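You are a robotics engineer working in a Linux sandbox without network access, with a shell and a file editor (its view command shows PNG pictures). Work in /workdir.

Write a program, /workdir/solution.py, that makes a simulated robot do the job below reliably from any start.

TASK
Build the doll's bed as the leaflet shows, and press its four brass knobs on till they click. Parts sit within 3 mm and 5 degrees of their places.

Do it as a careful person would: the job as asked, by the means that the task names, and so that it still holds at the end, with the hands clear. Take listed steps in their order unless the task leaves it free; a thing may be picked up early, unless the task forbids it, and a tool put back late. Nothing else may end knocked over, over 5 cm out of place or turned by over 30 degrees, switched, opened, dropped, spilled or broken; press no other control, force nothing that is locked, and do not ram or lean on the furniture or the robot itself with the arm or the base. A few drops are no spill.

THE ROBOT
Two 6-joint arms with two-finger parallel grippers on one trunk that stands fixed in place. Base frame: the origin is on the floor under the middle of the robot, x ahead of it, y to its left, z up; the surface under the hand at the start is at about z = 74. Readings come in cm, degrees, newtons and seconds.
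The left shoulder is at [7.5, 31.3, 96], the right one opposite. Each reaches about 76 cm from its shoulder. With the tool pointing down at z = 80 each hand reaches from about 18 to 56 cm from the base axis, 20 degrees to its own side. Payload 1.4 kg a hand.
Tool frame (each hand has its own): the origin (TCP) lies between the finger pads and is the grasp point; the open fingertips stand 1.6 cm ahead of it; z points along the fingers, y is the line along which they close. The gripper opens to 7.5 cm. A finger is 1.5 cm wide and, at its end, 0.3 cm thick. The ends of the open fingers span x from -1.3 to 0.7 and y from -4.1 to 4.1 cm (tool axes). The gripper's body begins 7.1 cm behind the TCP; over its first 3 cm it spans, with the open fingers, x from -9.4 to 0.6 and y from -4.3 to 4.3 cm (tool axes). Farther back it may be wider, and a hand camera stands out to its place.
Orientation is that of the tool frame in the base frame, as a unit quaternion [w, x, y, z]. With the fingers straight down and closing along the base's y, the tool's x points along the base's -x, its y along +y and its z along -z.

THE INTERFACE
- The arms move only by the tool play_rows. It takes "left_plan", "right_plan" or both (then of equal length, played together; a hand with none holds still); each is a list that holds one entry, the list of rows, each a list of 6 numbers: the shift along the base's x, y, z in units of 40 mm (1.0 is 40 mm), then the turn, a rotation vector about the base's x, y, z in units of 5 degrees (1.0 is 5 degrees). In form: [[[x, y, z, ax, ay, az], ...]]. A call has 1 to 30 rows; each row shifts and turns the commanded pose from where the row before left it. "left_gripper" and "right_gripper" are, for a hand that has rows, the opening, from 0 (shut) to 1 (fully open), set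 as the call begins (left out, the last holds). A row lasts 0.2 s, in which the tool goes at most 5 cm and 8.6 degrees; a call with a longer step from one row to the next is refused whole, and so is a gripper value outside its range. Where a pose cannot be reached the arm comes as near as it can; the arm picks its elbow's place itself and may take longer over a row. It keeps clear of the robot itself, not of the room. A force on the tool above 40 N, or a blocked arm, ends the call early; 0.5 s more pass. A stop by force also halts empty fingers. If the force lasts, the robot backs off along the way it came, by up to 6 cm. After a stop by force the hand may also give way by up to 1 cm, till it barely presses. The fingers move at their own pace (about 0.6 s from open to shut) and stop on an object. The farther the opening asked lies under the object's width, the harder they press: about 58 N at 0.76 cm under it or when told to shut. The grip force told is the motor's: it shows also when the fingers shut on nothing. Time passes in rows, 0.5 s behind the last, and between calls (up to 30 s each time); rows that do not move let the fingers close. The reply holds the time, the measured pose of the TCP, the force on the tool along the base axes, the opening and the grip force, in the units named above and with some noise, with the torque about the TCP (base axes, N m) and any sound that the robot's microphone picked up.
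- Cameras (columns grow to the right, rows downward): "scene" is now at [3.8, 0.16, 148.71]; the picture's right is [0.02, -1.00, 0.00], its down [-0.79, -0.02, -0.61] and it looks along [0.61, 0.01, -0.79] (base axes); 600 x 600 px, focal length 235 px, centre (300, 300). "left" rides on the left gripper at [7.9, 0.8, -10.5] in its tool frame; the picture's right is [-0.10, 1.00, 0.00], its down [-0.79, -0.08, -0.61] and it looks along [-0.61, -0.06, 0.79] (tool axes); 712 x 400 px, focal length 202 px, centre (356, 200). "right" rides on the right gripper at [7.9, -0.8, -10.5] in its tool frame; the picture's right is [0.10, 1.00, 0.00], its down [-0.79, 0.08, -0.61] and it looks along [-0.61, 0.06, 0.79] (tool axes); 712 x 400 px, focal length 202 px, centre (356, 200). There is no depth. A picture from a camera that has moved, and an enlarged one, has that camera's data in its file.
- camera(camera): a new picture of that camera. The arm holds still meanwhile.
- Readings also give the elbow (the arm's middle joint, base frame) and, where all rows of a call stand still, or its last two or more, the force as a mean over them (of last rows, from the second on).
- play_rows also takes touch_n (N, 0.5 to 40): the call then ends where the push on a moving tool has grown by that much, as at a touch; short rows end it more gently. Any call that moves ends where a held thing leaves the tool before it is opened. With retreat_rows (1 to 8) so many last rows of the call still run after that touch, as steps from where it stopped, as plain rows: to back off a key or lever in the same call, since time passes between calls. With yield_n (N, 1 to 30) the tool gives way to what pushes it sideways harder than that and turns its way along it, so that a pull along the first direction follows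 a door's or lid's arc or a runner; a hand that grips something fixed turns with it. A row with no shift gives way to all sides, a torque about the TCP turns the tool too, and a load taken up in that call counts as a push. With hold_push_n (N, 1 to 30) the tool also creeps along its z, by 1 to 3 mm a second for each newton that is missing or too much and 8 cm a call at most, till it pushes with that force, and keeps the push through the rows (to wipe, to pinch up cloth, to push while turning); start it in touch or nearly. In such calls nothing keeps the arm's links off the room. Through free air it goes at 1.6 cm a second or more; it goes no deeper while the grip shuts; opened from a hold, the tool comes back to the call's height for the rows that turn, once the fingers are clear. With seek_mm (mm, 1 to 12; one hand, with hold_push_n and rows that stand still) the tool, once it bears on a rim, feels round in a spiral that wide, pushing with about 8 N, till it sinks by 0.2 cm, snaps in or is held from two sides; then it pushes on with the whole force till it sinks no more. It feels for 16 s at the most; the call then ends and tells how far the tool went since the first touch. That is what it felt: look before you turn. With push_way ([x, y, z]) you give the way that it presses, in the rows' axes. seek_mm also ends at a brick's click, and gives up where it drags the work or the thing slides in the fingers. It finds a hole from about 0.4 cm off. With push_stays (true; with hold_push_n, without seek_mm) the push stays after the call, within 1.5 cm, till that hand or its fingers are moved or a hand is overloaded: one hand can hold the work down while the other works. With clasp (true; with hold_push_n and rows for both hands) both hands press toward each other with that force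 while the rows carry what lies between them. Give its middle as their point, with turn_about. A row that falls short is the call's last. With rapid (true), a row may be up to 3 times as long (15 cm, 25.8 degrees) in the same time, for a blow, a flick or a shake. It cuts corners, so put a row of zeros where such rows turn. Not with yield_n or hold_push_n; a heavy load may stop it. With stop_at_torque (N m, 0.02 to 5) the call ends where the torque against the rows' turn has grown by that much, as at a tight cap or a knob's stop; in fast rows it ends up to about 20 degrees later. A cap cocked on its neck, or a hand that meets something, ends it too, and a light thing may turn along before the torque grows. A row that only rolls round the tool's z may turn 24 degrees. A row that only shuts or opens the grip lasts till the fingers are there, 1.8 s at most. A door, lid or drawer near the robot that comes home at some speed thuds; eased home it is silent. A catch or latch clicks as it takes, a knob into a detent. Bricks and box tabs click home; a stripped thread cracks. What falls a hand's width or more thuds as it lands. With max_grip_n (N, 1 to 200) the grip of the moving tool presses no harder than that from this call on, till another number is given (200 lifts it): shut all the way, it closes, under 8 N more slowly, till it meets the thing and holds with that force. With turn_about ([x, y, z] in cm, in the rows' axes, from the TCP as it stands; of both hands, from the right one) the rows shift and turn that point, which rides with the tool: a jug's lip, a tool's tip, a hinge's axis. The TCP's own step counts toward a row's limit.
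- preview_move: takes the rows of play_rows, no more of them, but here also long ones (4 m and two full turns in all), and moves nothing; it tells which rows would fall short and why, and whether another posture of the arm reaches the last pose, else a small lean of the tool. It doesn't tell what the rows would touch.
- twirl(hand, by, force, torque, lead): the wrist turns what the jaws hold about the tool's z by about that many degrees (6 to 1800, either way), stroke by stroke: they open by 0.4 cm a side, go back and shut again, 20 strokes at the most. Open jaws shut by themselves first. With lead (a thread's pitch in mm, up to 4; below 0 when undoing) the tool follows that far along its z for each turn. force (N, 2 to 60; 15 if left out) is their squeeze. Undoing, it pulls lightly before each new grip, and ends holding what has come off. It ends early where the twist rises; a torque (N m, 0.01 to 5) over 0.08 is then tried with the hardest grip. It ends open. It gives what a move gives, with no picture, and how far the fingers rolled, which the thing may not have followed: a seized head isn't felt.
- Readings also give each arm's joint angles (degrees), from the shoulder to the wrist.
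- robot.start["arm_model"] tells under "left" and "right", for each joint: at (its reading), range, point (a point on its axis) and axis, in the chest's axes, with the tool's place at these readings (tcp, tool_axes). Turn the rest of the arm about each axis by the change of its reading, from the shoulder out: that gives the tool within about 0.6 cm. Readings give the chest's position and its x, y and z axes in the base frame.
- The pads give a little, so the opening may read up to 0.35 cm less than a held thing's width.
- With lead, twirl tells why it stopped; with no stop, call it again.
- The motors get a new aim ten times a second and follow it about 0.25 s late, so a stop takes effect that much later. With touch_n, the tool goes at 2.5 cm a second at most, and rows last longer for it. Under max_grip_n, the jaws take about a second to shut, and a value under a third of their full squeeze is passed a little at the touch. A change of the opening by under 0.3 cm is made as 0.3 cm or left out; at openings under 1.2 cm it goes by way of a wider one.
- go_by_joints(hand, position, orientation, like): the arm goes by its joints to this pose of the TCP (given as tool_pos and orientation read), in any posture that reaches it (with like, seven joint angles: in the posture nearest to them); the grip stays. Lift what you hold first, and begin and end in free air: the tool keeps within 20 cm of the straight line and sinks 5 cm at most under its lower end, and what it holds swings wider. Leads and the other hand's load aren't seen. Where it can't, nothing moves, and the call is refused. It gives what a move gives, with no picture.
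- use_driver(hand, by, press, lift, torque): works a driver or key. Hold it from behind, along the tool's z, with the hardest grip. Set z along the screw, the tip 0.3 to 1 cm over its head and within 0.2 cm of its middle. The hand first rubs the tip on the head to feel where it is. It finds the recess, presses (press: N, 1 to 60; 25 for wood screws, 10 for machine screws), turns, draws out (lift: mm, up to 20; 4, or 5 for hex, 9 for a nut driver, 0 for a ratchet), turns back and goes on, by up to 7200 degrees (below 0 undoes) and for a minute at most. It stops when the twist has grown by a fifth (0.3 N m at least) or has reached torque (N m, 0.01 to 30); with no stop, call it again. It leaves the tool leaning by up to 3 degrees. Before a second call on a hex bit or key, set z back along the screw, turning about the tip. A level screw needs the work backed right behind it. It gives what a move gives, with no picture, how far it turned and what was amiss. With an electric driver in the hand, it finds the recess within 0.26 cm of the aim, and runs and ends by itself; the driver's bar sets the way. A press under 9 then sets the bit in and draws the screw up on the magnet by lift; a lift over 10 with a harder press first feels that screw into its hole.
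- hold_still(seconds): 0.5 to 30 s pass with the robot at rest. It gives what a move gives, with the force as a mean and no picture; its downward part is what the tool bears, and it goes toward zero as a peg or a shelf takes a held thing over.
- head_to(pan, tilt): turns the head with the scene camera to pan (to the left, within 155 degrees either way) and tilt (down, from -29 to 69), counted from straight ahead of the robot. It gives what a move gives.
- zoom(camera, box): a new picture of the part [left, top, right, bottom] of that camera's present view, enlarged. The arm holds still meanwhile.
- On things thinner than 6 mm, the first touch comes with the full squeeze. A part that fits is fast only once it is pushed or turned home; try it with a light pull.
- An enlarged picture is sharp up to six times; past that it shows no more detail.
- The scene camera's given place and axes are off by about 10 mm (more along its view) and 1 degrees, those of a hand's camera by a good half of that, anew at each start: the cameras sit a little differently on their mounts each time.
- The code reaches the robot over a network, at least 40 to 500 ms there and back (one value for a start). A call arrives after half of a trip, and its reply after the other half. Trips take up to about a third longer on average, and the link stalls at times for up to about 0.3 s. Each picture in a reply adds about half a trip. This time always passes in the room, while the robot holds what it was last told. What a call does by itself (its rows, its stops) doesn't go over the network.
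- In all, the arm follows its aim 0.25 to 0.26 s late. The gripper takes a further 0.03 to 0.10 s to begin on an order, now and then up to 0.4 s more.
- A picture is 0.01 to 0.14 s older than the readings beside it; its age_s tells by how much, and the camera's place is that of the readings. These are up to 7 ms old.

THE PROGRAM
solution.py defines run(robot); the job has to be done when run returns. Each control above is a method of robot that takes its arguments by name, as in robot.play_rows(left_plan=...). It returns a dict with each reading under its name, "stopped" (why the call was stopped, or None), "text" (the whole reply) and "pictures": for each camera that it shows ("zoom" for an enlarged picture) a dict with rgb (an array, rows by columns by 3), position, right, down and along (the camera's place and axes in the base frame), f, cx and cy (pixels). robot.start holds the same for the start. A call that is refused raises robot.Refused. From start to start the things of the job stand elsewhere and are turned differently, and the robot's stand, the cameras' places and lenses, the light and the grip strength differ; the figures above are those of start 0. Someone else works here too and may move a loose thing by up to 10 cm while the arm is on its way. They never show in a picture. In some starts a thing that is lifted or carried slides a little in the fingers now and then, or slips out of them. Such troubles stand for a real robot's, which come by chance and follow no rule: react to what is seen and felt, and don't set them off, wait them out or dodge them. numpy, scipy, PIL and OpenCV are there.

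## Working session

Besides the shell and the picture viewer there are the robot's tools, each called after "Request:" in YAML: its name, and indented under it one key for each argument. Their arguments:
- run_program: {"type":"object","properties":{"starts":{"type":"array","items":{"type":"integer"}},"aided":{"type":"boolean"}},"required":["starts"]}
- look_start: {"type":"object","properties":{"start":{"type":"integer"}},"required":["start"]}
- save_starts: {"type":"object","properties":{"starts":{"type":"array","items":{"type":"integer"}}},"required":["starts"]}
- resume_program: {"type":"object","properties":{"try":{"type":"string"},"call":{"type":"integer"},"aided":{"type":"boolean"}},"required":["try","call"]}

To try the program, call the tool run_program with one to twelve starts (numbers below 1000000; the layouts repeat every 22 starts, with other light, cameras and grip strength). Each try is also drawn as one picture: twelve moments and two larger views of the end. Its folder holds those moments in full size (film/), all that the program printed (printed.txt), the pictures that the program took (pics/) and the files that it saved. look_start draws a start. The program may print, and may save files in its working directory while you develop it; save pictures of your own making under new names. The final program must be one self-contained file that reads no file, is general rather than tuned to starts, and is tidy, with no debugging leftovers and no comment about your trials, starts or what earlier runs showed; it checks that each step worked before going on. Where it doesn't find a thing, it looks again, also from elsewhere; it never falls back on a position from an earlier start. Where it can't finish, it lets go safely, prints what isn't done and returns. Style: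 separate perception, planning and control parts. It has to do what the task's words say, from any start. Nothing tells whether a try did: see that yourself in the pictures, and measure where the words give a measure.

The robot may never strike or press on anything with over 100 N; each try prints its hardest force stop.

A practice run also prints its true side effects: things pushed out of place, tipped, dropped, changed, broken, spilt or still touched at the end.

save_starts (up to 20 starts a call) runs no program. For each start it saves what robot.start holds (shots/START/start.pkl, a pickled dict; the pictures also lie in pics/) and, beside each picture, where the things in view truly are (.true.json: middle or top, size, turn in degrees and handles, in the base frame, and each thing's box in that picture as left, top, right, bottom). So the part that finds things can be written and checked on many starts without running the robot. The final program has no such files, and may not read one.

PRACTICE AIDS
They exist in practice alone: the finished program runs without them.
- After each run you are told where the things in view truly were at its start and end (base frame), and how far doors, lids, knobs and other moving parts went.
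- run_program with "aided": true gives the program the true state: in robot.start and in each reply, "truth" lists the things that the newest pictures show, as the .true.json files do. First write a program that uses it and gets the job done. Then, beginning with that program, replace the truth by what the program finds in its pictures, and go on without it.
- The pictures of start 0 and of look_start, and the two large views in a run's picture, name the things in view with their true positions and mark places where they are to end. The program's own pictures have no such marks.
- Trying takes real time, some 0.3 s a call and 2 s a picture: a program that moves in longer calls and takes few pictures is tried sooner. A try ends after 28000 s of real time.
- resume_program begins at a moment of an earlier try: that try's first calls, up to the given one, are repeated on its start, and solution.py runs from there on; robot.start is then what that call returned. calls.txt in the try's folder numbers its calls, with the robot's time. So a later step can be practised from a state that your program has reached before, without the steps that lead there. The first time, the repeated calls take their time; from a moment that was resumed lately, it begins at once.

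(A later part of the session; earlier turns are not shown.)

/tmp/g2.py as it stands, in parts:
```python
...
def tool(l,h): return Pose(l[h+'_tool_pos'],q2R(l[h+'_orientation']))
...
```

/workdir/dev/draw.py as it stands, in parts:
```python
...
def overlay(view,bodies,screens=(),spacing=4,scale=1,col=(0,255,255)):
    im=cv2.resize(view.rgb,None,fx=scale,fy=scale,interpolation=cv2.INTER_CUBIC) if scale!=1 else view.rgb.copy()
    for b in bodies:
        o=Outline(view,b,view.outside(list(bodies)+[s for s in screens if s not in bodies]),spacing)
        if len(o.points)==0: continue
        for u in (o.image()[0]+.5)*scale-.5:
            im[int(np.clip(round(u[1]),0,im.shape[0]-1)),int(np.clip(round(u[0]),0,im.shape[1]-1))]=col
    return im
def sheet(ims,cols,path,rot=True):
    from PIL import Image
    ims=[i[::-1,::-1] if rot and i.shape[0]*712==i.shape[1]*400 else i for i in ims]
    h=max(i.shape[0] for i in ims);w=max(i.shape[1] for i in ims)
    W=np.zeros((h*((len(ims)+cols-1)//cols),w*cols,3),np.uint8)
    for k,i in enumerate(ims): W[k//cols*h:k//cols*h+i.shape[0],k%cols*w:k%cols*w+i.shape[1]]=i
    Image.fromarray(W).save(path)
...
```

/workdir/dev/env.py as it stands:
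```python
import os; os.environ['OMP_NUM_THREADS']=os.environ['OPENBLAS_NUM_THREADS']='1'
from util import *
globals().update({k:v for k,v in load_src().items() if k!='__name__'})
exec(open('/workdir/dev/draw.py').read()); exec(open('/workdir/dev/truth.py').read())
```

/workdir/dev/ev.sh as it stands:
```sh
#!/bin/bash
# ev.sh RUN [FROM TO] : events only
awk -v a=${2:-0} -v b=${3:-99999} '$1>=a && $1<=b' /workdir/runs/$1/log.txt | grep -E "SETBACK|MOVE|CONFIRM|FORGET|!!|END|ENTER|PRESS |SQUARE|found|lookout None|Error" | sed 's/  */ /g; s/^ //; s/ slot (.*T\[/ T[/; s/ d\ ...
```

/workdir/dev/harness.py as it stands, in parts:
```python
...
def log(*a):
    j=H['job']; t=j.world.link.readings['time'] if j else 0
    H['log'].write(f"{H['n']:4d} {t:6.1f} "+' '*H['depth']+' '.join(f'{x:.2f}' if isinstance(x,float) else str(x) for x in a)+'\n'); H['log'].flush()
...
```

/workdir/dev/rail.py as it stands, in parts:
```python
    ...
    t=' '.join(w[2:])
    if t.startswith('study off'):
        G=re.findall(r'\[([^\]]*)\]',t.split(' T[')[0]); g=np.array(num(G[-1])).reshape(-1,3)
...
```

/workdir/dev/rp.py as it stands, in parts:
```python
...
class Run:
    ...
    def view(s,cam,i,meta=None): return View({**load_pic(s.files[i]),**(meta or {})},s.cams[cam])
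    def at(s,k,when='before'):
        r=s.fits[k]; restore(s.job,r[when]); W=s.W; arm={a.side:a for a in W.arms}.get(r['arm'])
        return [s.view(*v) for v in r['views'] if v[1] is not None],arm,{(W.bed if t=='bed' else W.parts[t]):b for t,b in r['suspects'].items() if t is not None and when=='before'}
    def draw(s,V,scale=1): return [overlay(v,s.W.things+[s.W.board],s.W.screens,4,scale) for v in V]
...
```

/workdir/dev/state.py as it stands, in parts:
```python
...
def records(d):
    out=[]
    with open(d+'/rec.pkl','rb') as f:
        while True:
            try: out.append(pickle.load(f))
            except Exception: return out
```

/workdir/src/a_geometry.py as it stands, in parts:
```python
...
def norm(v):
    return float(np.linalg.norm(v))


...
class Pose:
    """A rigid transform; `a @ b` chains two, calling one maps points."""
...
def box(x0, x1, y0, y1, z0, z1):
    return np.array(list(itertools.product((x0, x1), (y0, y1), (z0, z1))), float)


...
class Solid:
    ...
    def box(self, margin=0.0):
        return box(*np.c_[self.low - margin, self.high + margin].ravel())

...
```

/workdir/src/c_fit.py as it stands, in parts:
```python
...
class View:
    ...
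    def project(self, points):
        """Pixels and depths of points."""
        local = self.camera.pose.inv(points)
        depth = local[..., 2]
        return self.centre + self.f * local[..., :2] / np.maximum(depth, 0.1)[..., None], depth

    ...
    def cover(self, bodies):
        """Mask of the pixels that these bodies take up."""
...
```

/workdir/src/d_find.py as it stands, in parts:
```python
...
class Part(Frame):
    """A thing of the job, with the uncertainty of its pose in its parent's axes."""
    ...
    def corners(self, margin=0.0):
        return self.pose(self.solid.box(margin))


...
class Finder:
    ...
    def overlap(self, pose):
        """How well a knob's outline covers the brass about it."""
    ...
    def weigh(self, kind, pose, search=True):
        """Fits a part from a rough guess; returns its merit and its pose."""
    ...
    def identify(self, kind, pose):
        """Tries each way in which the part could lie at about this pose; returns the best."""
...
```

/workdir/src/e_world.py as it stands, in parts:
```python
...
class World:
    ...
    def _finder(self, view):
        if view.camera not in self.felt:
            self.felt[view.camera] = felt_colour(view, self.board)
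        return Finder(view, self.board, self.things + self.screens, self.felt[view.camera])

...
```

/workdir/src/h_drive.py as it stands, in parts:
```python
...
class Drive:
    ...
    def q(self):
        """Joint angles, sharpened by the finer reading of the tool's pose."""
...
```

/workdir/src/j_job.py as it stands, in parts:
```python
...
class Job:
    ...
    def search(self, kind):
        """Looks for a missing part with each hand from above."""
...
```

```bash
cd /workdir && python - <<'EOF'
import sys; sys.path.insert(0,'/workdir/dev')
from rp import *
r=Run('014_start7'); R=r.R; last=None
for x in R:
    s=x.get('after') or x.get('state')
    if not s or x['n']>70: continue
    T=[(t['name'][:5],t['centre'],t['yaw']) for t in s['readings'].get('truth',[]) if 'board' in t['name'] or 'knob' in t['name'] and t['centre'][1]<-42 and t['centre'][0]<33]
    if T: print(x['n'],T)
V=r.at(6,'after')[0]+r.at(7,'after')[0]
sheet(r.draw(V),2,'/tmp/l.png')
print([t for t in json.load(open('/workdir/shots/7/pics/000_scene.true.json')) if 'board' in t['name']] if os.path.exists('/workdir/shots/7/pics/000_scene.true.json') else os.listdir('/workdir/shots/7/pics'))
EOF
```

```text
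10 [('bed k', [29.0, -43.0, 75.1], 137.0), ('green', [49.0, 0.0, 74.4], -90.0)]
12 [('bed k', [29.0, -43.0, 75.1], 137.0), ('green', [49.0, 0.0, 74.4], -90.0)]
15 [('bed k', [29.0, -43.0, 75.1], 137.0), ('green', [49.0, 0.0, 74.4], -90.0)]
17 [('bed k', [29.0, -43.0, 75.1], 137.0), ('green', [49.0, 0.0, 74.4], -90.0)]
17 [('bed k', [29.0, -43.0, 75.1], 137.0), ('green', [49.0, 0.0, 74.4], -90.0)]
20 [('bed k', [29.0, -43.0, 75.1], 137.0), ('green', [49.0, 0.0, 74.4], -90.0)]
21 [('bed k', [29.0, -43.0, 75.1], 137.0), ('green', [49.0, 0.0, 74.4], -90.0)]
27 [('bed k', [29.0, -43.0, 75.1], 137.0), ('green', [49.0, 0.0, 74.4], -90.0)]
30 [('bed k', [29.0, -43.0, 75.1], 137.0), ('green', [49.0, 0.0, 74.4], -90.0)]
33 [('bed k', [29.0, -43.0, 75.1], 137.0), ('green', [49.0, 0.0, 74.4], -90.0)]
35 [('bed k', [29.0, -43.0, 75.1], 137.0), ('green', [49.0, 0.0, 74.4], -90.0)]
49 [('green', [48.4, 0.2, 74.4], -91.0)]
53 [('green', [48.4, 0.2, 74.4], -91.0)]
56 [('green', [48.4, 0.2, 74.4], -91.0)]
58 [('green', [48.4, 0.2, 74.4], -91.0)]
59 [('green', [48.4, 0.2, 74.4], -91.0)]
64 [('green', [48.4, 0.2, 74.4], -91.0)]
68 [('green', [48.4, 0.2, 74.4], -91.0)]Traceback (most recent call last):
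  File "<stdin>", line 11, in <module>
TypeError: string indices must be integers, not 'str'
```

View /tmp/l.png

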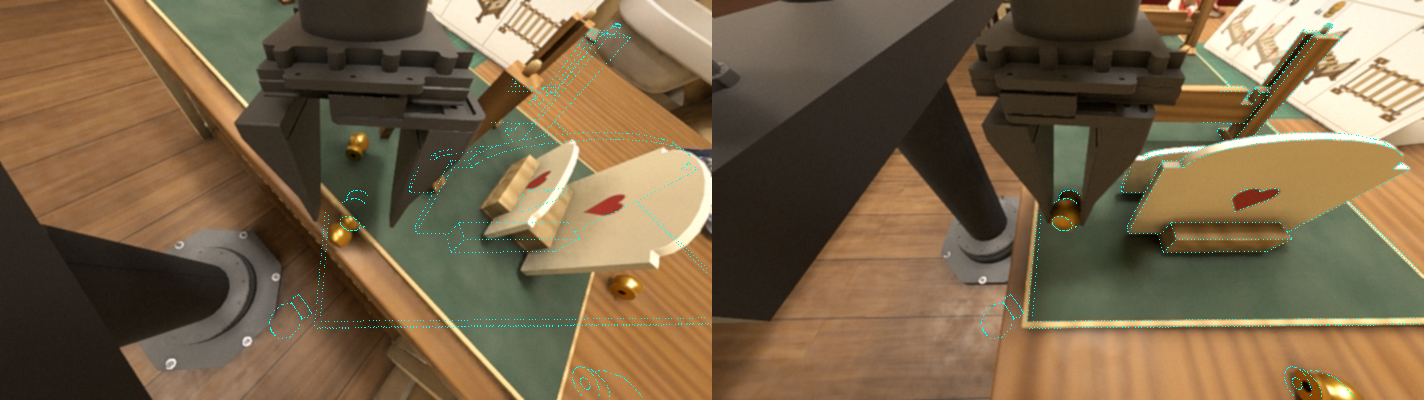

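```bash
cd /workdir
dev/ev.sh 014_start13 950 9999 130 | tail -22;  grep -n "inspect False" runs/014_start13/log.txt | cut -c1-170
```

```text
590: 524  768.3   inspect False slat (40.02,12.87,74.90 y-170.7 t0.0) moved 0.00,0 T[48.4, 8.5, 75.6] y7.0 t0 d[ 8.38 -4.37 -0.05]
859: 791 1117.3   inspect False knob (34.46,30.41,76.00 y147.6 t94.9) moved 0.00,0 T[33.6, 29.4, 76.0] y149.0 t90 d[-0.7  -0.76 -0.03]
941: 866 1213.9   inspect False knob (39.88,-50.17,76.00 y37.8 t92.8) moved 0.00,0 T[38.3, -51.3, 76.0] y-142.0 t90 d[-1.4  -1.37 -0.01]
952: 874 1227.7   inspect False knob (39.95,-50.21,76.00 y38.0 t90.1) moved 0.00,0 T[38.3, -51.3, 76.0] y-142.0 t90 d[-1.46 -1.32 -0.  ]
963: 882 1241.5   inspect False knob (39.94,-50.21,76.00 y38.1 t90.3) moved 0.00,0 T[38.3, -51.3, 76.0] y-142.0 t90 d[-1.45 -1.32 -0.  ]
974: 890 1255.3   inspect False knob (39.95,-50.20,76.00 y38.0 t90.5) moved 0.00,0 T[38.3, -51.3, 76.0] y-142.0 t90 d[-1.46 -1.33 -0.  ]
```

```bash
cd /workdir && python - <<'EOF'
import sys; sys.path.insert(0,'/workdir/dev')
from rp import *
r=Run('014_start13'); R=r.R; ims=[]
for n in (791,866):
    x=[x for x in R if x['t']=='inspect' and x['n']==n][0]; f=[y for y in R if y['t']=='fit' and y['n']<=n][-1]
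    V,arm,_=r.at(f['k'],'after'); z=r.view(f['arm'],x['pics']-1); F=r.W._finder(z)
    p=[p for p in [y for y in R if y['t']=='step' and y['n']<n][-1]['state']['parts'] if p['kind']=='knob' and norm(p['local'][0][:2]-((34.4,30.4) if n==791 else (39.9,-50.2)))<1][0]
    pose=Pose(*p['local']); a=F.weigh('knob',pose); b=F.identify('knob',pose); print(a[0],b[0],F.overlap(a[1]),F.overlap(b[1]),r.W.felt[z.camera])
    ims+=[overlay(z,[Part('knob',b[1])],[],4,1),(np.dstack([F.materials['brass']]*3)*255).astype(np.uint8)]
sheet([cv2.resize(np.array(i),(500,281)) for i in ims],2,'/tmp/l.png')
EOF
```

```text
0.257899994216237 0.22671843606860098 0.0 0.0 [4.79 4.88 4.67]
0.31701421868693785 0.3179511154007222 0.0 0.0 [4.63 4.72 4.51]
```

View /tmp/l.png

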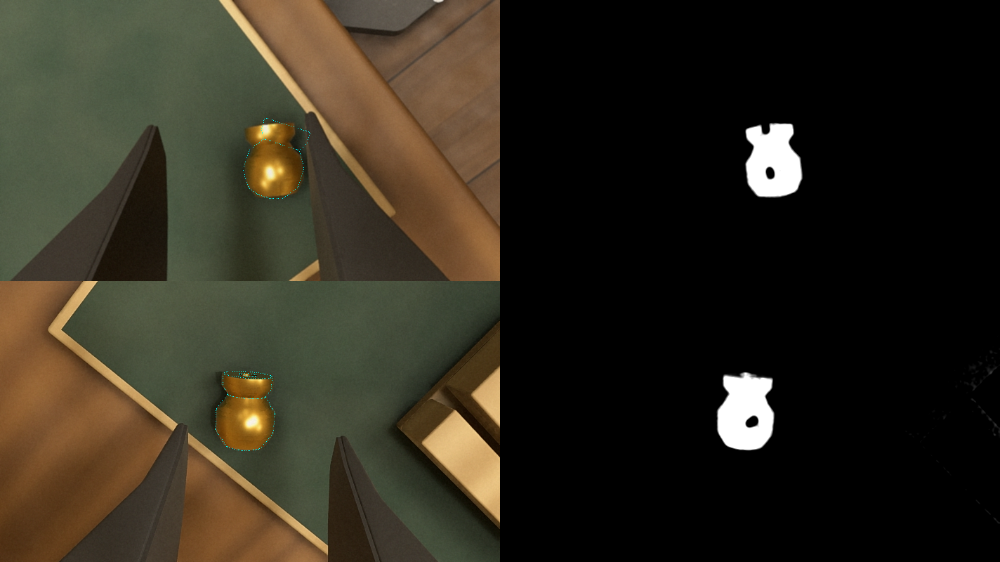

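```bash
cd /workdir && cat src/c_fit.py | sed -n 1,299p
```

```text
# ======================================================================================
# Perception: fitting models to the edges in pictures
# ======================================================================================

class View:
    """A picture with the frame of its camera (x right, y down, z along)."""

    BINS = 8
    BLOOM = 0.7  # pixels by which the bright side of an edge grows, for its slope in the log picture

    def __init__(self, picture, camera):
        self.rgb = np.ascontiguousarray(picture["rgb"])
        self.camera = camera
        self.f = float(picture["f"])
        self.centre = np.array([picture["cx"], picture["cy"]], float) - 0.5
        self.size = np.array(self.rgb.shape[1::-1])
        self.log = np.log(self.rgb.astype(np.float32) + 24)
        self.smooth = cv2.GaussianBlur(self.log, (0, 0), 0.9)
        self._edge_maps, self._blurred = {}, {}

    def project(self, points):
        """Pixels and depths of points."""
        local = self.camera.pose.inv(points)
        depth = local[..., 2]
        return self.centre + self.f * local[..., :2] / np.maximum(depth, 0.1)[..., None], depth

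    def shows(self, points, border=2):
        pixels, depth = self.project(points)
        return (depth > 1) & np.all((pixels > border) & (pixels < self.size - 1 - border), -1)

    def rays(self, pixels):
        flat = (np.asarray(pixels, float) - self.centre) / self.f
        return np.concatenate([flat, np.ones_like(flat[..., :1])], -1) @ self.camera.pose.R.T

    def on_level(self, pixels, z):
        rays, eye = self.rays(pixels), self.camera.pose.p
        return eye + rays * ((z - eye[2]) / rays[..., 2:])

    def blurred(self, sigma):
        if sigma not in self._blurred:
            self._blurred[sigma] = cv2.GaussianBlur(self.log, (0, 0), sigma)
        return self._blurred[sigma]

    def outside(self, bodies):
        """The bodies, less the camera's own housing."""
        return [b for b in bodies if not (b.solid is CAMERA_MOUNT and b.parent is self.camera.parent)]

    def cover(self, bodies):
        """Mask of the pixels that these bodies take up."""
        mask = np.zeros(self.rgb.shape[:2], np.uint8)
        for body in self.outside(bodies):
            for low, high in body.solid.bulk:
                pixels, depth = self.project(body.pose(box(*np.c_[low, high].ravel())))
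                if depth.max() > 1:
                    hull = cv2.convexHull(np.clip(pixels, -9000, 9000).astype(np.int32))
                    cv2.fillConvexPoly(mask, hull, 1)
        return mask

    def edge_map(self, shrink):
        """Edge strength for each direction of the normal, in a shrunken picture."""
        if shrink not in self._edge_maps:
            small = cv2.resize(self.smooth, None, fx=1 / shrink, fy=1 / shrink,
                               interpolation=cv2.INTER_AREA)
            gx, gy = (cv2.Sobel(small, cv2.CV_32F, a, 1 - a, scale=1 / 8) for a in (1, 0))
            total = np.ones((1, 3), np.float32)
            xx, yy, xy = (cv2.transform(a * b, total) for a, b in ((gx, gx), (gy, gy), (gx, gy)))
            power = np.sqrt(xx + yy) + 1e-6
            strength = power / (power + 0.09)
            c, s = (xx - yy) / power ** 2, 2 * xy / power ** 2
            maps = []
            for angle in np.arange(self.BINS) * 2 * np.pi / self.BINS:
                match = np.maximum(c * np.float32(np.cos(angle)) + s * np.float32(np.sin(angle)), 0)
                maps.append(np.pad(cv2.GaussianBlur(strength * match ** 2, (0, 0), 0.8), 1))
            self._edge_maps[shrink] = np.array(maps)
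        return self._edge_maps[shrink]

    def edges_across(self, pixels, normals, reach, keep=4):
        """Offsets and strengths of the clearest edges along each normal."""
        step = max(1.0, reach / 14)
        along = np.arange(-np.ceil(reach / step) - 2, np.ceil(reach / step) + 3) * step
        tangents = normals[:, ::-1] * (1, -1)
        image = self.smooth if step < 1.5 else self.blurred(round(step) * 0.6)
        profile = 0
        for side in (-2.0, 0.0, 2.0):
            grid = (pixels + side * tangents)[:, None] + along[:, None] * normals[:, None]
            profile = profile + cv2.remap(image, grid.astype(np.float32), None, cv2.INTER_LINEAR,
                                          borderMode=cv2.BORDER_REPLICATE) / 3
        rise = (profile[:, 2:] - profile[:, :-2]) / 2
        slope = np.linalg.norm(rise, axis=2)
        before, here, after = slope[:, :-2], slope[:, 1:-1], slope[:, 2:]
        peaks = np.where((here >= before) & (here > after), here, 0)
        fine = 0.5 * (before - after) / np.minimum(before - 2 * here + after, -1e-9)
        best = np.argsort(-peaks, axis=1)[:, :keep]
        bloom = self.BLOOM * rise[:, 1:-1].mean(2)
        offsets = np.take_along_axis(along[2:-2] + step * (np.clip(fine, -1, 1) + bloom), best, 1)
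        peaks = np.take_along_axis(peaks, best, 1) ** 2
        return offsets, peaks / (peaks + 0.05 ** 2)


class Outline:
    """Points on the edges of one body that one view shows."""

    def __init__(self, view, body, others, spacing):
        self.view, self.body = view, body
        solid, pose, eye = body.solid, body.pose, view.camera.pose.p
        sight = pose.inv(eye) - solid.points
        face_a, face_b = (np.sum(sight * n, 1) > 0 for n in (solid.normals_a, solid.normals_b))
        index = np.flatnonzero((face_a ^ face_b) | (solid.sharp & face_a))
        index = index[view.shows(pose(solid.points[index]), 3)]
        self.points, self.tangents, self.lines = (a[index] for a in (solid.points, solid.tangents, solid.lines))
        pixels, normals, length = self.image()
        direction = np.round(np.arctan2(normals[:, 1], normals[:, 0]) / np.pi * 6) % 6
        cell = np.floor(pixels / spacing)
        key = ((cell[:, 0] * 1000 + cell[:, 1]) * 6 + direction) * 64 + self.lines % 64
        index = np.unique(key, return_index=True)[1]
        index = index[length[index] > 0.2]
        for other in others:
            if len(index):
                into = other.pose.inv
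                grow = -0.015 if other is body else other.solid.veil
                index = index[~other.solid.hides((into @ pose)(self.points[index]), into(eye), grow)]
        self.points, self.tangents, self.lines = (a[index] for a in (self.points, self.tangents, self.lines))

    def image(self):
        """Pixels, unit normals in the picture, and foreshortening of the edge points."""
        pose = self.body.pose
        pixels, depth = self.view.project(pose(self.points))
        way = self.view.project(pose(self.points + 0.01 * self.tangents))[0] - pixels
        length = np.linalg.norm(way, axis=1) * depth / (0.01 * self.view.f)
        return pixels, unit(way)[:, ::-1] * (1, -1), length

    def motion(self, free):
        """Pixel motion of each point for a unit step of each unknown."""
        points, camera = self.body.pose(self.points), self.view.camera.pose
        local = camera.inv(points)
        columns = []
        for frame, basis in free.items():
            sign = self.body.rides_on(frame) - self.view.camera.rides_on(frame)
            axes = np.eye(3) if frame.parent is None else frame.parent.pose.R
            shift, turn = (axes @ basis[:3]).T, (axes @ basis[3:]).T
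            columns.append(sign * (shift + cross(turn[None], (points - frame.pose.p)[:, None])))
        move = np.concatenate(columns, 1) @ camera.R
        flat = local[:, None, :2] / local[:, None, 2:]
        return (move[..., :2] - flat * move[..., 2:]) * (self.view.f / local[:, 2, None, None])


def freedom(shift, turn):
    """Independent uncertainties of a pose: cm along, and degrees about, its parent's axes."""
    basis = np.diag(np.r_[np.broadcast_to(shift, 3), np.radians(np.broadcast_to(turn, 3))])
    return basis[:, basis.any(0)]


def on_table(shift, turn):
    return freedom((shift, shift, 0), (0, 0, turn))


class Fit:
    """Moves frames, each within its uncertainty, till the bodies' edges meet the pictures'."""

    POINT_ERROR, LINE_ERROR = 0.6, 0.3  # pixels
    MODEL_ERROR, MISMATCH = 0.02, 0.035

    def __init__(self, views, bodies, free, screens=(), spacing=9):
        self.views, self.bodies, self.free, self.spacing = views, list(bodies), free, spacing
        self.screens = self.bodies + [s for s in screens if s not in self.bodies]
        self.start = {frame: frame.local for frame in free}
        ends = np.cumsum([basis.shape[1] for basis in free.values()])
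        self.slots = {f: slice(e - b.shape[1], e) for (f, b), e in zip(free.items(), ends)}
        self.x = np.zeros(ends[-1])
        self.covariance = np.eye(ends[-1])
        self.support = {}

    def set(self, x):
        self.x = x
        for frame, basis in self.free.items():
            twist, start = basis @ x[self.slots[frame]], self.start[frame]
            frame.local = Pose(start.p + twist[:3], rot_vec(twist[3:]) @ start.R)

    def search_for(self, frame, bodies, views=None):
        """Coarse search for one of the frames alone, by some of the bodies."""
        frame.local = self.start[frame]
        alone = Fit(views or self.views, bodies, {frame: self.free[frame]}, self.screens, self.spacing)
        alone.search(tries=300 * len(alone.x))
        self.x[self.slots[frame]] = alone.x

    def undo(self):
        self.set(np.zeros_like(self.x))

    def outlines(self, spacing):
        centres = np.array([s.pose(s.solid.centre) for s in self.screens])
        radii = np.array([s.solid.radius + s.solid.veil for s in self.screens])
        found = []
        for view in self.views:
            rays = centres - view.camera.pose.p
            away = np.linalg.norm(rays, axis=1)
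            spread = np.where(away > radii, np.arcsin(np.minimum(radii / away, 1)), np.pi)
            frame = unit(view.rays([(0, 0), view.size / 2, view.size]))
            field = np.arccos(frame @ frame[1] - 1e-9).max()
            for i, body in enumerate(self.bodies):
                if np.arccos(unit(rays[i]) @ frame[1] * 0.999999) < field + spread[i]:
                    apart = np.arccos(unit(rays) @ unit(rays[i]) * 0.999999)
                    before = (apart < spread + spread[i]) & (away - radii < away[i] + radii[i])
                    others = view.outside(self.screens[k] for k in np.flatnonzero(before))
                    found.append(Outline(view, body, others, spacing))
        return [outline for outline in found if len(outline.points) > 2]

    def search(self, tries=2500, most=260):
        """Coarse search for the best overlay within the uncertainties; returns its score."""
        random = np.random.default_rng(0)
        outlines = self.outlines(self.spacing)
        if not outlines:
            return 0.0
        sets = []
        for outline in outlines:
            pixels, normals, _ = outline.image()
            pick = random.permutation(len(pixels))[:max(25, most // len(outlines))]
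            angle = np.arctan2(normals[pick, 1], normals[pick, 0])
            bins = np.round(angle / np.pi * View.BINS).astype(int) % View.BINS
            sets.append((outline.view, pixels[pick], bins, outline.motion(self.free)[pick]))
        count = sum(len(pixels) for _, pixels, _, _ in sets)
        spread = sum(np.einsum("nka,nla->kl", m, m) for *_, m in sets) / count
        power, axes = np.linalg.eigh(spread)
        reach = np.sqrt(np.maximum(power, 1e-9))
        blur = max(1.5, reach.max() / 3.5)
        steps = (random.normal(size=(tries, len(reach))) * 1.2 * reach / np.hypot(reach, blur)) @ axes.T
        while True:
            score = -0.004 * np.sum((self.x + steps) ** 2, 1)
            for view, pixels, bins, motion in sets:
                own = np.sqrt(np.mean(np.sum(motion ** 2, (1, 2))) / reach.dot(reach))
                shrink = int(2 ** np.clip(np.round(np.log2(blur * own / 1.3 + 1e-9)), 0, 4))
                maps = view.edge_map(shrink)
                spots = [np.clip((pixels[:, a] + steps @ motion[..., a].T + 0.5) / shrink + 1,
                                 0, maps.shape[2 - a] - 1).astype(np.int32) for a in (0, 1)]
                score = score + maps[bins, spots[1], spots[0]].sum(1) / count
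            order = np.argsort(-score)
            if blur <= 1.5:
                self.set(self.x + steps[order[0]])
                return float(score[order[0]])
            wander = np.minimum(1.0 * blur / reach, 0.8)
            blur = max(1.5, blur / 1.6)
            parents = steps[order[(random.random(tries // 2) ** 2 * tries / 25).astype(int)]]
            steps = np.vstack([steps[order[:20]],
                               parents + (random.normal(size=parents.shape) * wander) @ axes.T])

    def _measure(self, outlines, reach):
        """For all edge points: their motion, the edges near them, their lines, and pixels to the cm."""
        parts, lines = [], 0
        for outline in outlines:
            pixels, normals, _ = outline.image()
            scale = outline.view.f / outline.view.project(outline.body.pose(outline.points))[1]
            own = np.unique(outline.lines, return_inverse=True)[1]
            within = max(reach, 2.5 * np.hypot(0.6, self.MISMATCH * np.median(scale)))
            parts.append((np.einsum("nka,na->nk", outline.motion(self.free), normals),
                          *outline.view.edges_across(pixels, normals, within), own + lines, scale))
            lines += own.max() + 1
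        return [np.concatenate(part) for part in zip(*parts)]

    def _solve(self, rows, offsets, like, lines, scale):
        """The least-squares step and its normal matrix; the points of a line share one error."""
        share = like.sum(1) + 1e-9
        rows = np.c_[rows, np.sum(like * offsets, 1) / share]
        weight = share / self.POINT_ERROR ** 2
        common = np.hypot(self.LINE_ERROR, self.MODEL_ERROR * scale)
        by_line = sparse.csr_matrix((weight * common, (lines, np.arange(len(lines)))))
        sums = by_line @ rows
        normal = rows.T @ (rows * weight[:, None]) - sums.T @ (sums / (1 + by_line @ common)[:, None])
        pull, normal = normal[:-1, -1] - self.x, normal[:-1, :-1] + np.eye(len(self.x))
        return np.linalg.solve(normal, pull), normal

    def refine(self, reaches=(8, 4)):
        """Least squares on the nearest edges; `support` then tells how well each body fits."""
        self.support = {}
        for reach in reaches:
            outlines = self.outlines(self.spacing)
            if not outlines:
                return self
            rows, offsets, strength, lines, scale = self._measure(outlines, reach)
            step, blur = np.zeros_like(self.x), np.hypot(0.6, self.MISMATCH * scale)[:, None]
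            for width in np.geomspace(reach / 2, reach / 8, 6):
                miss = offsets - (rows @ step)[:, None]
                like = strength * np.exp(-0.5 * miss ** 2 / (width ** 2 + blur ** 2))
                like /= like.sum(1, keepdims=True) + 0.25
                step, normal = self._solve(rows, offsets, like, lines, scale)
            self.set(self.x + step)
        self.covariance = np.linalg.inv(normal)
        hits = np.split(like.sum(1) / 0.8, np.cumsum([len(o.points) for o in outlines])[:-1])
        for outline, hit in zip(outlines, hits):
            self.support.setdefault(outline.body, []).extend(hit)
        return self

    def quality(self, body=None):
        """Share of a body's edge points (or of all) that lie on an edge in the pictures."""
        hits = [h for b, own in self.support.items() if body in (None, b) for h in own]
        return float(np.sum(hits) / (len(hits) + 4))

    def seen(self, body):
        return len(self.support.get(body, ()))
```

```bash
cd /workdir && python - <<'EOF'
import re
s=open('src/c_fit.py').read()
old=s[s.index("                pixels, depth = self.project(body.pose(box(*np.c_[low, high].ravel())))"):s.index("        return mask\n")]
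new='''                corners = body.pose(box(*np.c_[low, high].ravel()))
                depth = self.project(corners)[1] - 1
                a, b = np.nonzero((depth[:, None] > 0) & (depth <= 0))
                cuts = corners[a] + (corners[b] - corners[a]) * (depth[a] / (depth[a] - depth[b]))[:, None]
                if depth.max() > 0:
                    pixels = self.project(np.vstack([corners[depth > 0], cuts]))[0]
                    cv2.fillConvexPoly(mask, cv2.convexHull(pixels.astype(np.int32)), 1)
'''
open('src/c_fit.py','w').write(s.replace(old,new))
EOF
python - <<'EOF'
import sys; sys.path.insert(0,'/workdir/dev')
from rp import *
r=Run('014_start13'); R=r.R; ims=[]
for n in (791,866):
    x=[x for x in R if x['t']=='inspect' and x['n']==n][0]; f=[y for y in R if y['t']=='fit' and y['n']<=n][-1]
    V,arm,_=r.at(f['k'],'after'); z=r.view(f['arm'],x['pics']-1); t=time.time(); F=r.W._finder(z); print(time.time()-t)
    print([(k,round(z.cover([b]).mean(),2)) for k,b in enumerate(F.known) if z.cover([b]).any()])
    p=[p for p in [y for y in R if y['t']=='step' and y['n']<n][-1]['state']['parts'] if p['kind']=='knob' and norm(p['local'][0][:2]-((34.4,30.4) if n==791 else (39.9,-50.2)))<1][0]
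    pose=Pose(*p['local']); a=F.weigh('knob',pose); b=F.identify('knob',pose); print(a[0],b[0],F.overlap(a[1]),F.overlap(b[1]),arm.q.round())
EOF
```

```text
0.014579057693481445
[(15, np.float64(0.09)), (16, np.float64(0.1))]
0.8036627060806438 0.766529119627241 0.8396349413298566 0.8392156862745098 [ 16.  42. 101.  63.  22. -34.]
0.009715557098388672
[(14, np.float64(0.08)), (24, np.float64(0.07)), (25, np.float64(0.07))]
0.8715480628759544 0.8710721345090024 0.8531289910600255 0.8509554140127389 [-39.  61.  55.  80.  -7.  14.]
```

```bash
cd /workdir && cat > dev/sq.py <<'EOF'
import sys,glob,re
# squares: skew before, skews seen while holding, after; with true skew
import numpy as np
for d in sorted(glob.glob('/workdir/runs/'+sys.argv[1])):
    on=False;o=''
    for l in open(d+'/log.txt'):
        w=l.split()
        if len(w)<3 or not w[0].isdigit(): continue
        if w[2]=='SQUARE': on=True; o+=f'\n  {w[0]} {w[3][0]}{w[4][0]} {w[5][0]} {w[6]}:'
        elif on and w[2].startswith('FIT'):
            m=re.search(r'T\(\S+ y(\S+) t\S+ S\[ *(\S+) +(\S+?) *\] (\S+)',l)
            if m: o+=f' {float(m.group(2))*10:.1f}@{m.group(1)}'
        elif on and w[2] in('CONFIRM','SETBACK'): o+=' '+w[2][0]+w[3][0]; on=w[2]=='SETBACK' and False
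        elif on and w[2]=='grip': o+=' |'
    if o: print(d.split('_')[-1],o)
EOF
python dev/sq.py '014_*' | cut -c1-170
```

```text
start10 
  283 se r 0.47: 5.4@-0.1 | 5.2@-0.1 0.1@-0.0 | CT
  443 se r 0.63: 6.7@-0.3 | 6.5@-0.2 -0.7@-0.4 | CT
start11 
  511 se r 0.82: 7.4@-1.0 | 7.4@-0.9 -0.5@-0.7 | CT
  705 se r 0.57: 4.1@-1.4 | 4.0@-1.4 2.5@-1.4 -0.7@-1.4 -0.7@-1.4 | CT
  1041 se r -0.41: -3.9@-0.6 | -3.9@-0.7 -3.5@-0.6 -1.3@-0.7 -1.3@-0.7 -1.4@-0.7 | CT
start13 
  355 se r 0.45: 4.9@0.6 | 5.0@0.6 0.5@0.6 | CT
start19 
  541 se r -0.87: -8.3@-0.9 | -9.9@-0.7 -6.9@-0.7 -5.1@-0.7 -4.2@-0.7 -1.9@-0.7 | CT
  588 se r -0.24: -2.4@-0.7 | -2.1@-0.8 -0.3@-0.7 | CT
  701 se r -0.26: -2.0@-0.9 | -1.8@-0.8 -2.3@-0.8 0.3@-0.8 | CT
  1203 se r 0.45: 4.6@-0.0 | 4.9@0.0 0.2@0.0 | CT
  1605 se r -1.33: -13.2@2.6 | -13.6@2.7 -4.0@2.7 -2.4@2.7 0.0@2.7 | CT
  1868 se r -1.16: -11.4@3.6 | -11.2@3.6 -4.3@3.7 -0.7@3.7 | CT
start22 
  354 se r 0.26: 1.8@0.9 | 1.6@1.0 1.4@0.9 0.8@0.9 0.8@0.9 1.5@0.9 | CT
start24 
  241 se r 0.24: 3.1@-0.3 | 3.1@-0.3 -2.1@-0.3 -0.6@-0.3 | CT
  538 se r -0.55: -5.5@-0.7 | -6.0@-0.6 -5.1@-0.6 -5.1@-0.6 -4.9@-0.6 -5.1@-0.6 | CT
  581 se r -0.46: -4.7@-0.7 | -5.0@-0.6 -4.6@-0.6 -4.5@-0.6 -4.7@-0.6 -4.4@-0.6 | CT
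start25 
  493 se r 0.36: -0.2@-0.0 | 0.0@-0.0 | CT
start31 
  360 se r -0.26: -2.2@-1.0 | -2.4@-0.9 -2.0@-0.9 -0.7@-0.9 -1.2@-0.9 -0.5@-0.9 | CT
  666 se r -0.25: -2.2@-0.5 | -2.3@-0.5 -2.3@-0.5 -2.2@-0.5 -1.2@-0.5 -0.9@-0.5 | CT
  947 sp r 0.23: 2.6@-1.1 | 1.9@-1.0 6.1@-1.0 3.2@-1.0 3.0@-1.0 2.3@-1.0 | 2.0@-1.0 CF
start4 
  288 se r 0.33: 4.0@0.2 | 3.6@0.3 -0.2@0.3 | CT
start5 
  1376 se r -0.39: -3.5@1.1 | -3.9@1.2 -1.4@1.1 -0.7@1.1 | CT
  1685 se r -0.37: -2.3@1.6 | -2.6@1.6 -1.6@1.6 -0.8@1.6 -0.8@1.6 -0.6@1.6 | CT
  2241 se r -0.46: -4.1@1.7 | -4.3@1.7 -4.0@1.8 -3.4@1.8 -2.0@1.8 -2.0@1.8 | CT
  2386 se r -0.24: -2.9@1.6 | -3.4@1.7 -2.7@1.7 -2.6@1.7 -2.4@1.7 -2.3@1.7 | CT
  2473 se r -0.33: -1.7@1.6 | -3.4@1.9 -3.3@2.0 -2.7@2.0 -2.3@2.0 -2.0@2.0 | CT
start7 
  231 se r 0.26: 3.0@-0.1 | 2.9@-0.1 0.2@-0.1 | CT
  469 se r -0.51: -4.9@1.0 | -5.0@1.0 -4.6@1.0 -4.3@1.0 -4.2@1.0 -4.0@1.0 | CT
  513 se r -0.35: -3.4@1.0 | -3.8@1.0 -3.3@1.0 -2.4@1.0 -2.4@1.0 -2.1@1.0 | CT
  763 se r -0.23: -1.7@1.5 | -1.8@1.6 -1.7@1.6 -0.8@1.6 -0.6@1.6 | CT
  1036 se r -0.49: -4.2@2.4 | -4.2@2.3 -3.9@2.3 -3.8@2.3 -3.6@2.3 -3.4@2.3 | CT
  1079 se r -0.32: -3.2@2.3 | -3.2@2.3 -3.1@2.3 -3.0@2.3 -3.1@2.3 -3.1@2.3 | CT
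  1121 se r -0.27: -2.6@2.3 | -2.8@2.3 -2.8@2.4 -2.5@2.3 -2.5@2.3 -1.9@2.3 | CT
start8 
  373 se r 0.52: 5.3@-0.4 | 5.1@-0.3 0.1@-0.4 | CT
  1094 sp r -0.20: -1.9@-0.1 | -1.9@-0.1 -2.0@-0.1 -0.8@-0.1 -0.6@-0.1 | -0.7@-0.1 CT
```

```bash
cd /workdir && awk '$1>=547 && $1<=575' runs/014_start24/log.txt | grep -v "steer" | sed 's/  */ /g; s/| bed[^|]*//; s/study off/off/' | cut -c1-200 | head -34
```

```text
 548 792.8 FIT#82 v3 q0.85 | short end 0.15,0.4 q0.87/474 (44.51,-22.11,74.97 y-0.8 t0.3) | tool 0.09,0.2 | T(45.41,5.00,74.90 y-0.6 t0.0) S[-0.6 -0.12] -0.2 POOR ['knob(37.46,-32.07,76.00 y-83.7 t82.
 548 792.8 off [-0.6 -0.14 0.07 -0.6 -0.1 0.07] T[45.3, -22.1, 81.6] y90.0 t0 d[ 0.79 -0.03 -0. ] T[45.3, -22.1, 81.6] y90.0 t0 d[ -0.11 -27.1 -1.93]
 549 796.4 mv r 1 d [-0.33 -0.05 0. -0.94 -0.34 -0.5 ] e [ 0.07 -0.01 -0.04 0.76 0.04 0.28]
 550 797.9 mv r 1 d [ 0. 0.04 0. -0.72 0. -0.1 ] e [ 0.1 -0. 0.02 0.63 0.07 0.09]
 551 799.3 mv r 1 d [-0.23 -0.01 0. -0.65 -0.18 -0.34] e [ 0.09 -0.02 -0.02 0.67 0.05 0.17]
 552 800.8 mv r 1 d [ 0. 0.04 0. -0.65 0. 0. ] e [ 0.06 -0.02 0.04 0.58 0.02 -0.03]
 555 800.8 FIT#83 v3 q0.86 | short end 0.03,0.1 q0.87/485 (44.61,-22.05,74.96 y-0.6 t0.1) | tool 0.08,0.2 | T(45.42,4.99,74.90 y-0.6 t0.0) S[-0.51 -0.05] 0.1 0.7s
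 555 800.8 off [-0.51 -0.05 0.07 -0.51 -0.06 0.05] T[45.4, -22.0, 81.6] y90.0 t0 d[0.8 0.05 0.01] T[45.4, -22.0, 81.6] y90.0 t0 d[ -0.02 -26.99 -1.93]
 556 804.5 mv r 1 d [-0.22 -0.07 0. -0.76 -0.16 -0.16] e [ 0.04 0.06 -0.01 0.76 -0.07 -0.03]
 557 806.0 mv r 1 d [-0.09 -0.05 0. -0.75 0. 0. ] e [ 0.06 0.06 -0.01 0.75 -0. 0.03]
 558 807.5 mv r 1 d [ 0. -0.05 0. -0.73 0. 0. ] e [0.06 0.05 0.01 0.71 0.01 0.04]
 561 807.5 FIT#84 v3 q0.86 | short end 0.01,0.0 q0.86/487 (44.61,-22.04,74.98 y-0.6 t0.2) | tool 0.02,0.0 | T(45.42,5.00,74.90 y-0.6 t0.0) S[-0.51 -0.05] 0.0 0.6s
 561 807.5 off [-0.51 -0.05 0.09 -0.51 -0.05 0.07] T[45.4, -22.1, 81.6] y90.0 t0 d[ 0.8 -0.04 -0.01] T[45.4, -22.1, 81.6] y90.0 t0 d[ -0.02 -27.1 -1.93]
 562 811.2 mv r 1 d [-0.09 -0.04 0. -0.79 0. 0. ] e [-0.2 0.03 0.02 0.76 -0.16 -0.09]
 563 812.7 mv r 1 d [ 0. -0.05 0. -0.78 -0.11 0. ] e [ 0.04 0.06 -0.01 0.77 0.05 0.02]
 564 814.2 mv r 1 d [ 0. -0.05 0. -0.76 0. -0.09] e [0.03 0.03 0.02 0.75 0.04 0.11]
 567 814.2 FIT#85 v3 q0.86 | short end 0.01,0.0 q0.86/493 (44.62,-22.08,74.99 y-0.8 t0.4) | tool 0.01,0.0 | T(45.42,4.98,74.90 y-0.6 t0.0) S[-0.49 -0.07] -0.1 0.7s
 567 814.2 off [-0.49 -0.09 0.09 -0.49 -0.06 0.08] T[45.4, -22.1, 81.6] y90.0 t1 d[ 0.78 0.03 -0.02] T[45.4, -22.1, 81.6] y90.0 t1 d[ -0.02 -27.08 -1.93]
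 568 818.0 mv r 1 d [-0.07 -0.02 0. -0.77 0. -0.21] e [-0.05 -0.07 0.07 0.76 -0.05 0.1 ]
 569 819.4 mv r 1 d [ 0. 0. 0. -0.81 0. -0.19] e [ 0.06 -0.01 -0. 0.82 -0.01 0.06]
 570 820.9 mv r 1 d [ 0. 0.03 0. -0.82 0. 0. ] e [-0.06 -0.02 0. 0.81 -0.03 0.02]
 573 820.9 FIT#86 v3 q0.86 | short end 0.01,0.0 q0.87/495 (44.60,-22.07,75.02 y-0.6 t0.5) | tool 0.03,0.1 | T(45.41,4.98,74.90 y-0.6 t0.0) S[-0.51 -0.06] -0.0 0.6s
 573 820.9 off [-0.51 -0.06 0.12 -0.51 -0.06 0.11] T[45.4, -22.1, 81.6] y90.0 t1 d[ 0.8 0.03 -0.05] T[45.4, -22.1, 81.6] y90.0 t1 d[ -0.01 -27.08 -1.93]
 574 824.5 mv r 1 d [-0.07 0.03 0. -0.83 0. 0. ] e [ 0.06 -0.04 -0. 0.84 0. -0.01]
 575 826.0 mv r 1 d [ 0. 0.04 0. -0.83 0. 0. ] e [ 0.03 -0.02 0.01 0.82 -0.01 0.02]
```

```bash
cd /workdir && awk '$1>=985 && $1<=1100' runs/014_start31/log.txt | grep -vE "steer| mv |room" | sed 's/  */ /g; s/study off/off/; s/POOR.*\]//' | cut -c1-215 | head -40
```

```text
 988 1302.9 grip 3.38 -> 3.35
 992 1305.0 FIT#163 v3 q0.88 | bed 0.16,0.4 | short panel 0.76,3.8 q0.89/209 (46.54,-11.80,83.08 y-1.3 t3.8) | tool 0.14,0.2 | T(47.62,15.24,74.90 y-1.0 t0.0) S[ 0.2 -0.08] -0.3 1.0s
 992 1305.0 CONFIRM False short panel (46.54,-11.80,83.08 y-1.3 t3.8) slot (47.34,-11.83,82.35 y-1.4 t0.0) T[46.5, -11.9, 85.4] y-91.0 t0 d[-0.24 -0.07 -0.71]
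 992 1305.0 ---- fill short panel
 992 1305.0 MOVE short panel (46.54,-11.80,83.08 y-1.3 t3.8) -> short panel (47.34,-11.83,82.35 y-1.4 t0.0) right cost 0.7 rough False lean 11
 994 1308.7 FIT#164 v1 q0.82 | tool 0.10,0.2 0.3s
 994 1308.7 inspect True short panel (46.37,-11.81,83.08 y-1.0 t3.8) moved 0.17,0 T[46.5, -11.9, 85.4] y-91.0 t0 d[-0.07 -0.07 -0.71]
 997 1314.2 grip 0.00 -> 0.53
 999 1318.1 lookout [-9.56 26.6 81. 59.15 54.96 72.4 ]
1001 1323.2 FIT#165 v1 q0.50 | tool 0.28,0.4  0.2s
1005 1323.2 FIT#166 v4 q0.53 | bed 0.34,0.3 | short panel 0.77,2.8 q0.75/331 (46.61,-11.78,87.04 y-0.5 t2.0) | tool 0.05,0.2 | tool 0.14,0.3 | T(47.32,15.64,74.90 y-0.5 t0.0) S[ 0.26 -0.13] -0.2  1.3s
1009 1323.2 FIT#167 v4 q0.56 | bed 0.31,0.6 | short panel 0.18,1.4 q0.78/332 (46.79,-11.83,87.08 y-0.4 t2.5) | tool 0.09,0.2 | tool 0.02,0.0 | T(47.34,15.65,74.90 y-0.4 t0.0) S[ 0.63 -0.27] 1.2  1.3s
1009 1323.2 SETBACK the short panel or its joint isn't where it should show
1014 1330.5 FIT#168 v4 q0.50 | bed 0.38,0.0 | short panel 0.17,0.4 q0.74/350 (46.33,-12.37,88.35 y-0.8 t4.6) | tool 0.11,0.3 | tool 0.09,0.3 | T(47.08,15.91,74.90 y-1.3 t0.0) S[ 1.17 -0.31] 3.2  1.1s
1016 1335.4 grip 3.38 -> 3.33
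1017 1337.5 SETBACK the short panel stuck in its joint
1017 1337.5 ---- take_stock
1019 1346.3 SURVEY
1023 1346.3 FIT#169 v1 q0.63 | bed 2.21,2.3 | T(47.06,18.05,74.90 y-3.4 t0.0) S[ 0.98 -0.63] 1.5  0.3s
1023 1346.3 FORGET tall end (47.06,18.05,74.90 y-3.4 t0.0)
1023 1346.3 FORGET short end (46.41,-9.59,74.90 y-1.9 t0.0)
1023 1346.3 ---- fill tall end
1025 1361.3 FIT#170 v1 q0.59 | tool 0.14,0.5  0.2s
1028 1398.3 FIT#171 v1 q0.57 | tool 0.29,0.2  0.2s
1030 1430.7 FIT#172 v1 q0.59 | tool 0.22,0.5  0.2s
1032 1463.8 FIT#173 v1 q0.65 | tool 0.15,0.5  0.2s
1034 1488.2 FIT#174 v1 q0.65 | tool 0.44,1.4  0.2s
1034 1488.2 SETBACK no tall end was within reach
1034 1488.2 ---- take_stock
1035 1513.3 SURVEY
1039 1513.3 FIT#175 v1 q0.65 | bed 0.42,1.0  0.3s
1039 1513.3 ---- fill tall end
1041 1528.4 FIT#176 v1 q0.55 | tool 0.04,0.1  0.2s
1041 1528.4 SURVEY
1045 1528.4 FIT#177 v1 q0.83 | bed 2.10,0.7 0.2s
1048 1567.1 FIT#178 v1 q0.61 | tool 0.56,0.6  0.2s
1050 1599.5 FIT#179 v1 q0.69 | tool 0.17,0.3  0.2s
1052 1632.5 FIT#180 v1 q0.67 | tool 0.29,0.5  0.2s
1054 1653.9 FIT#181 v1 q0.64 | tool 0.48,1.1  0.2s
1054 1653.9 SETBACK no tall end was within reach
```

```bash
cd /workdir && python dev/rp.py 014_start31 163:0:1 166:1 169 && python - <<'EOF'
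import sys; sys.path.insert(0,'/workdir/dev')
from rp import *
R=records('/workdir/runs/014_start31')
for x in R:
    if x['t']=='fit' and x['k'] in (162,163,165,166,169):
        print(x['k'],[(t['name'][:8],t['centre'],t['yaw'],t['tilt']) for t in x['after']['readings'].get('truth',[]) if 'end' in t['name'] or 'short' in t['name']])
EOF
```

```text
162 [('short be', [46.6, -11.8, 81.5], -90.0, 0), ('short he', [46.5, -11.8, 85.5], -90.0, 1)]
163 [('short be', [46.5, -11.9, 81.5], -91.0, 0), ('short he', [46.5, -11.9, 85.4], -91.0, 0)]
165 [('short be', [46.2, -12.0, 85.7], -90.0, 4), ('short he', [46.1, -11.7, 90.0], -90.0, 2), ('tall bed', [46.2, 14.9, 83.7], -90.0, 5)]
166 [('short be', [46.2, -12.0, 85.7], -90.0, 4), ('short he', [46.1, -11.7, 90.0], -90.0, 2), ('tall bed', [46.2, 14.9, 83.7], -90.0, 5)]
169 [('short be', [45.5, -14.0, 81.5], -91.0, 0), ('short he', [45.5, -14.0, 85.4], -91.0, 0)]
```

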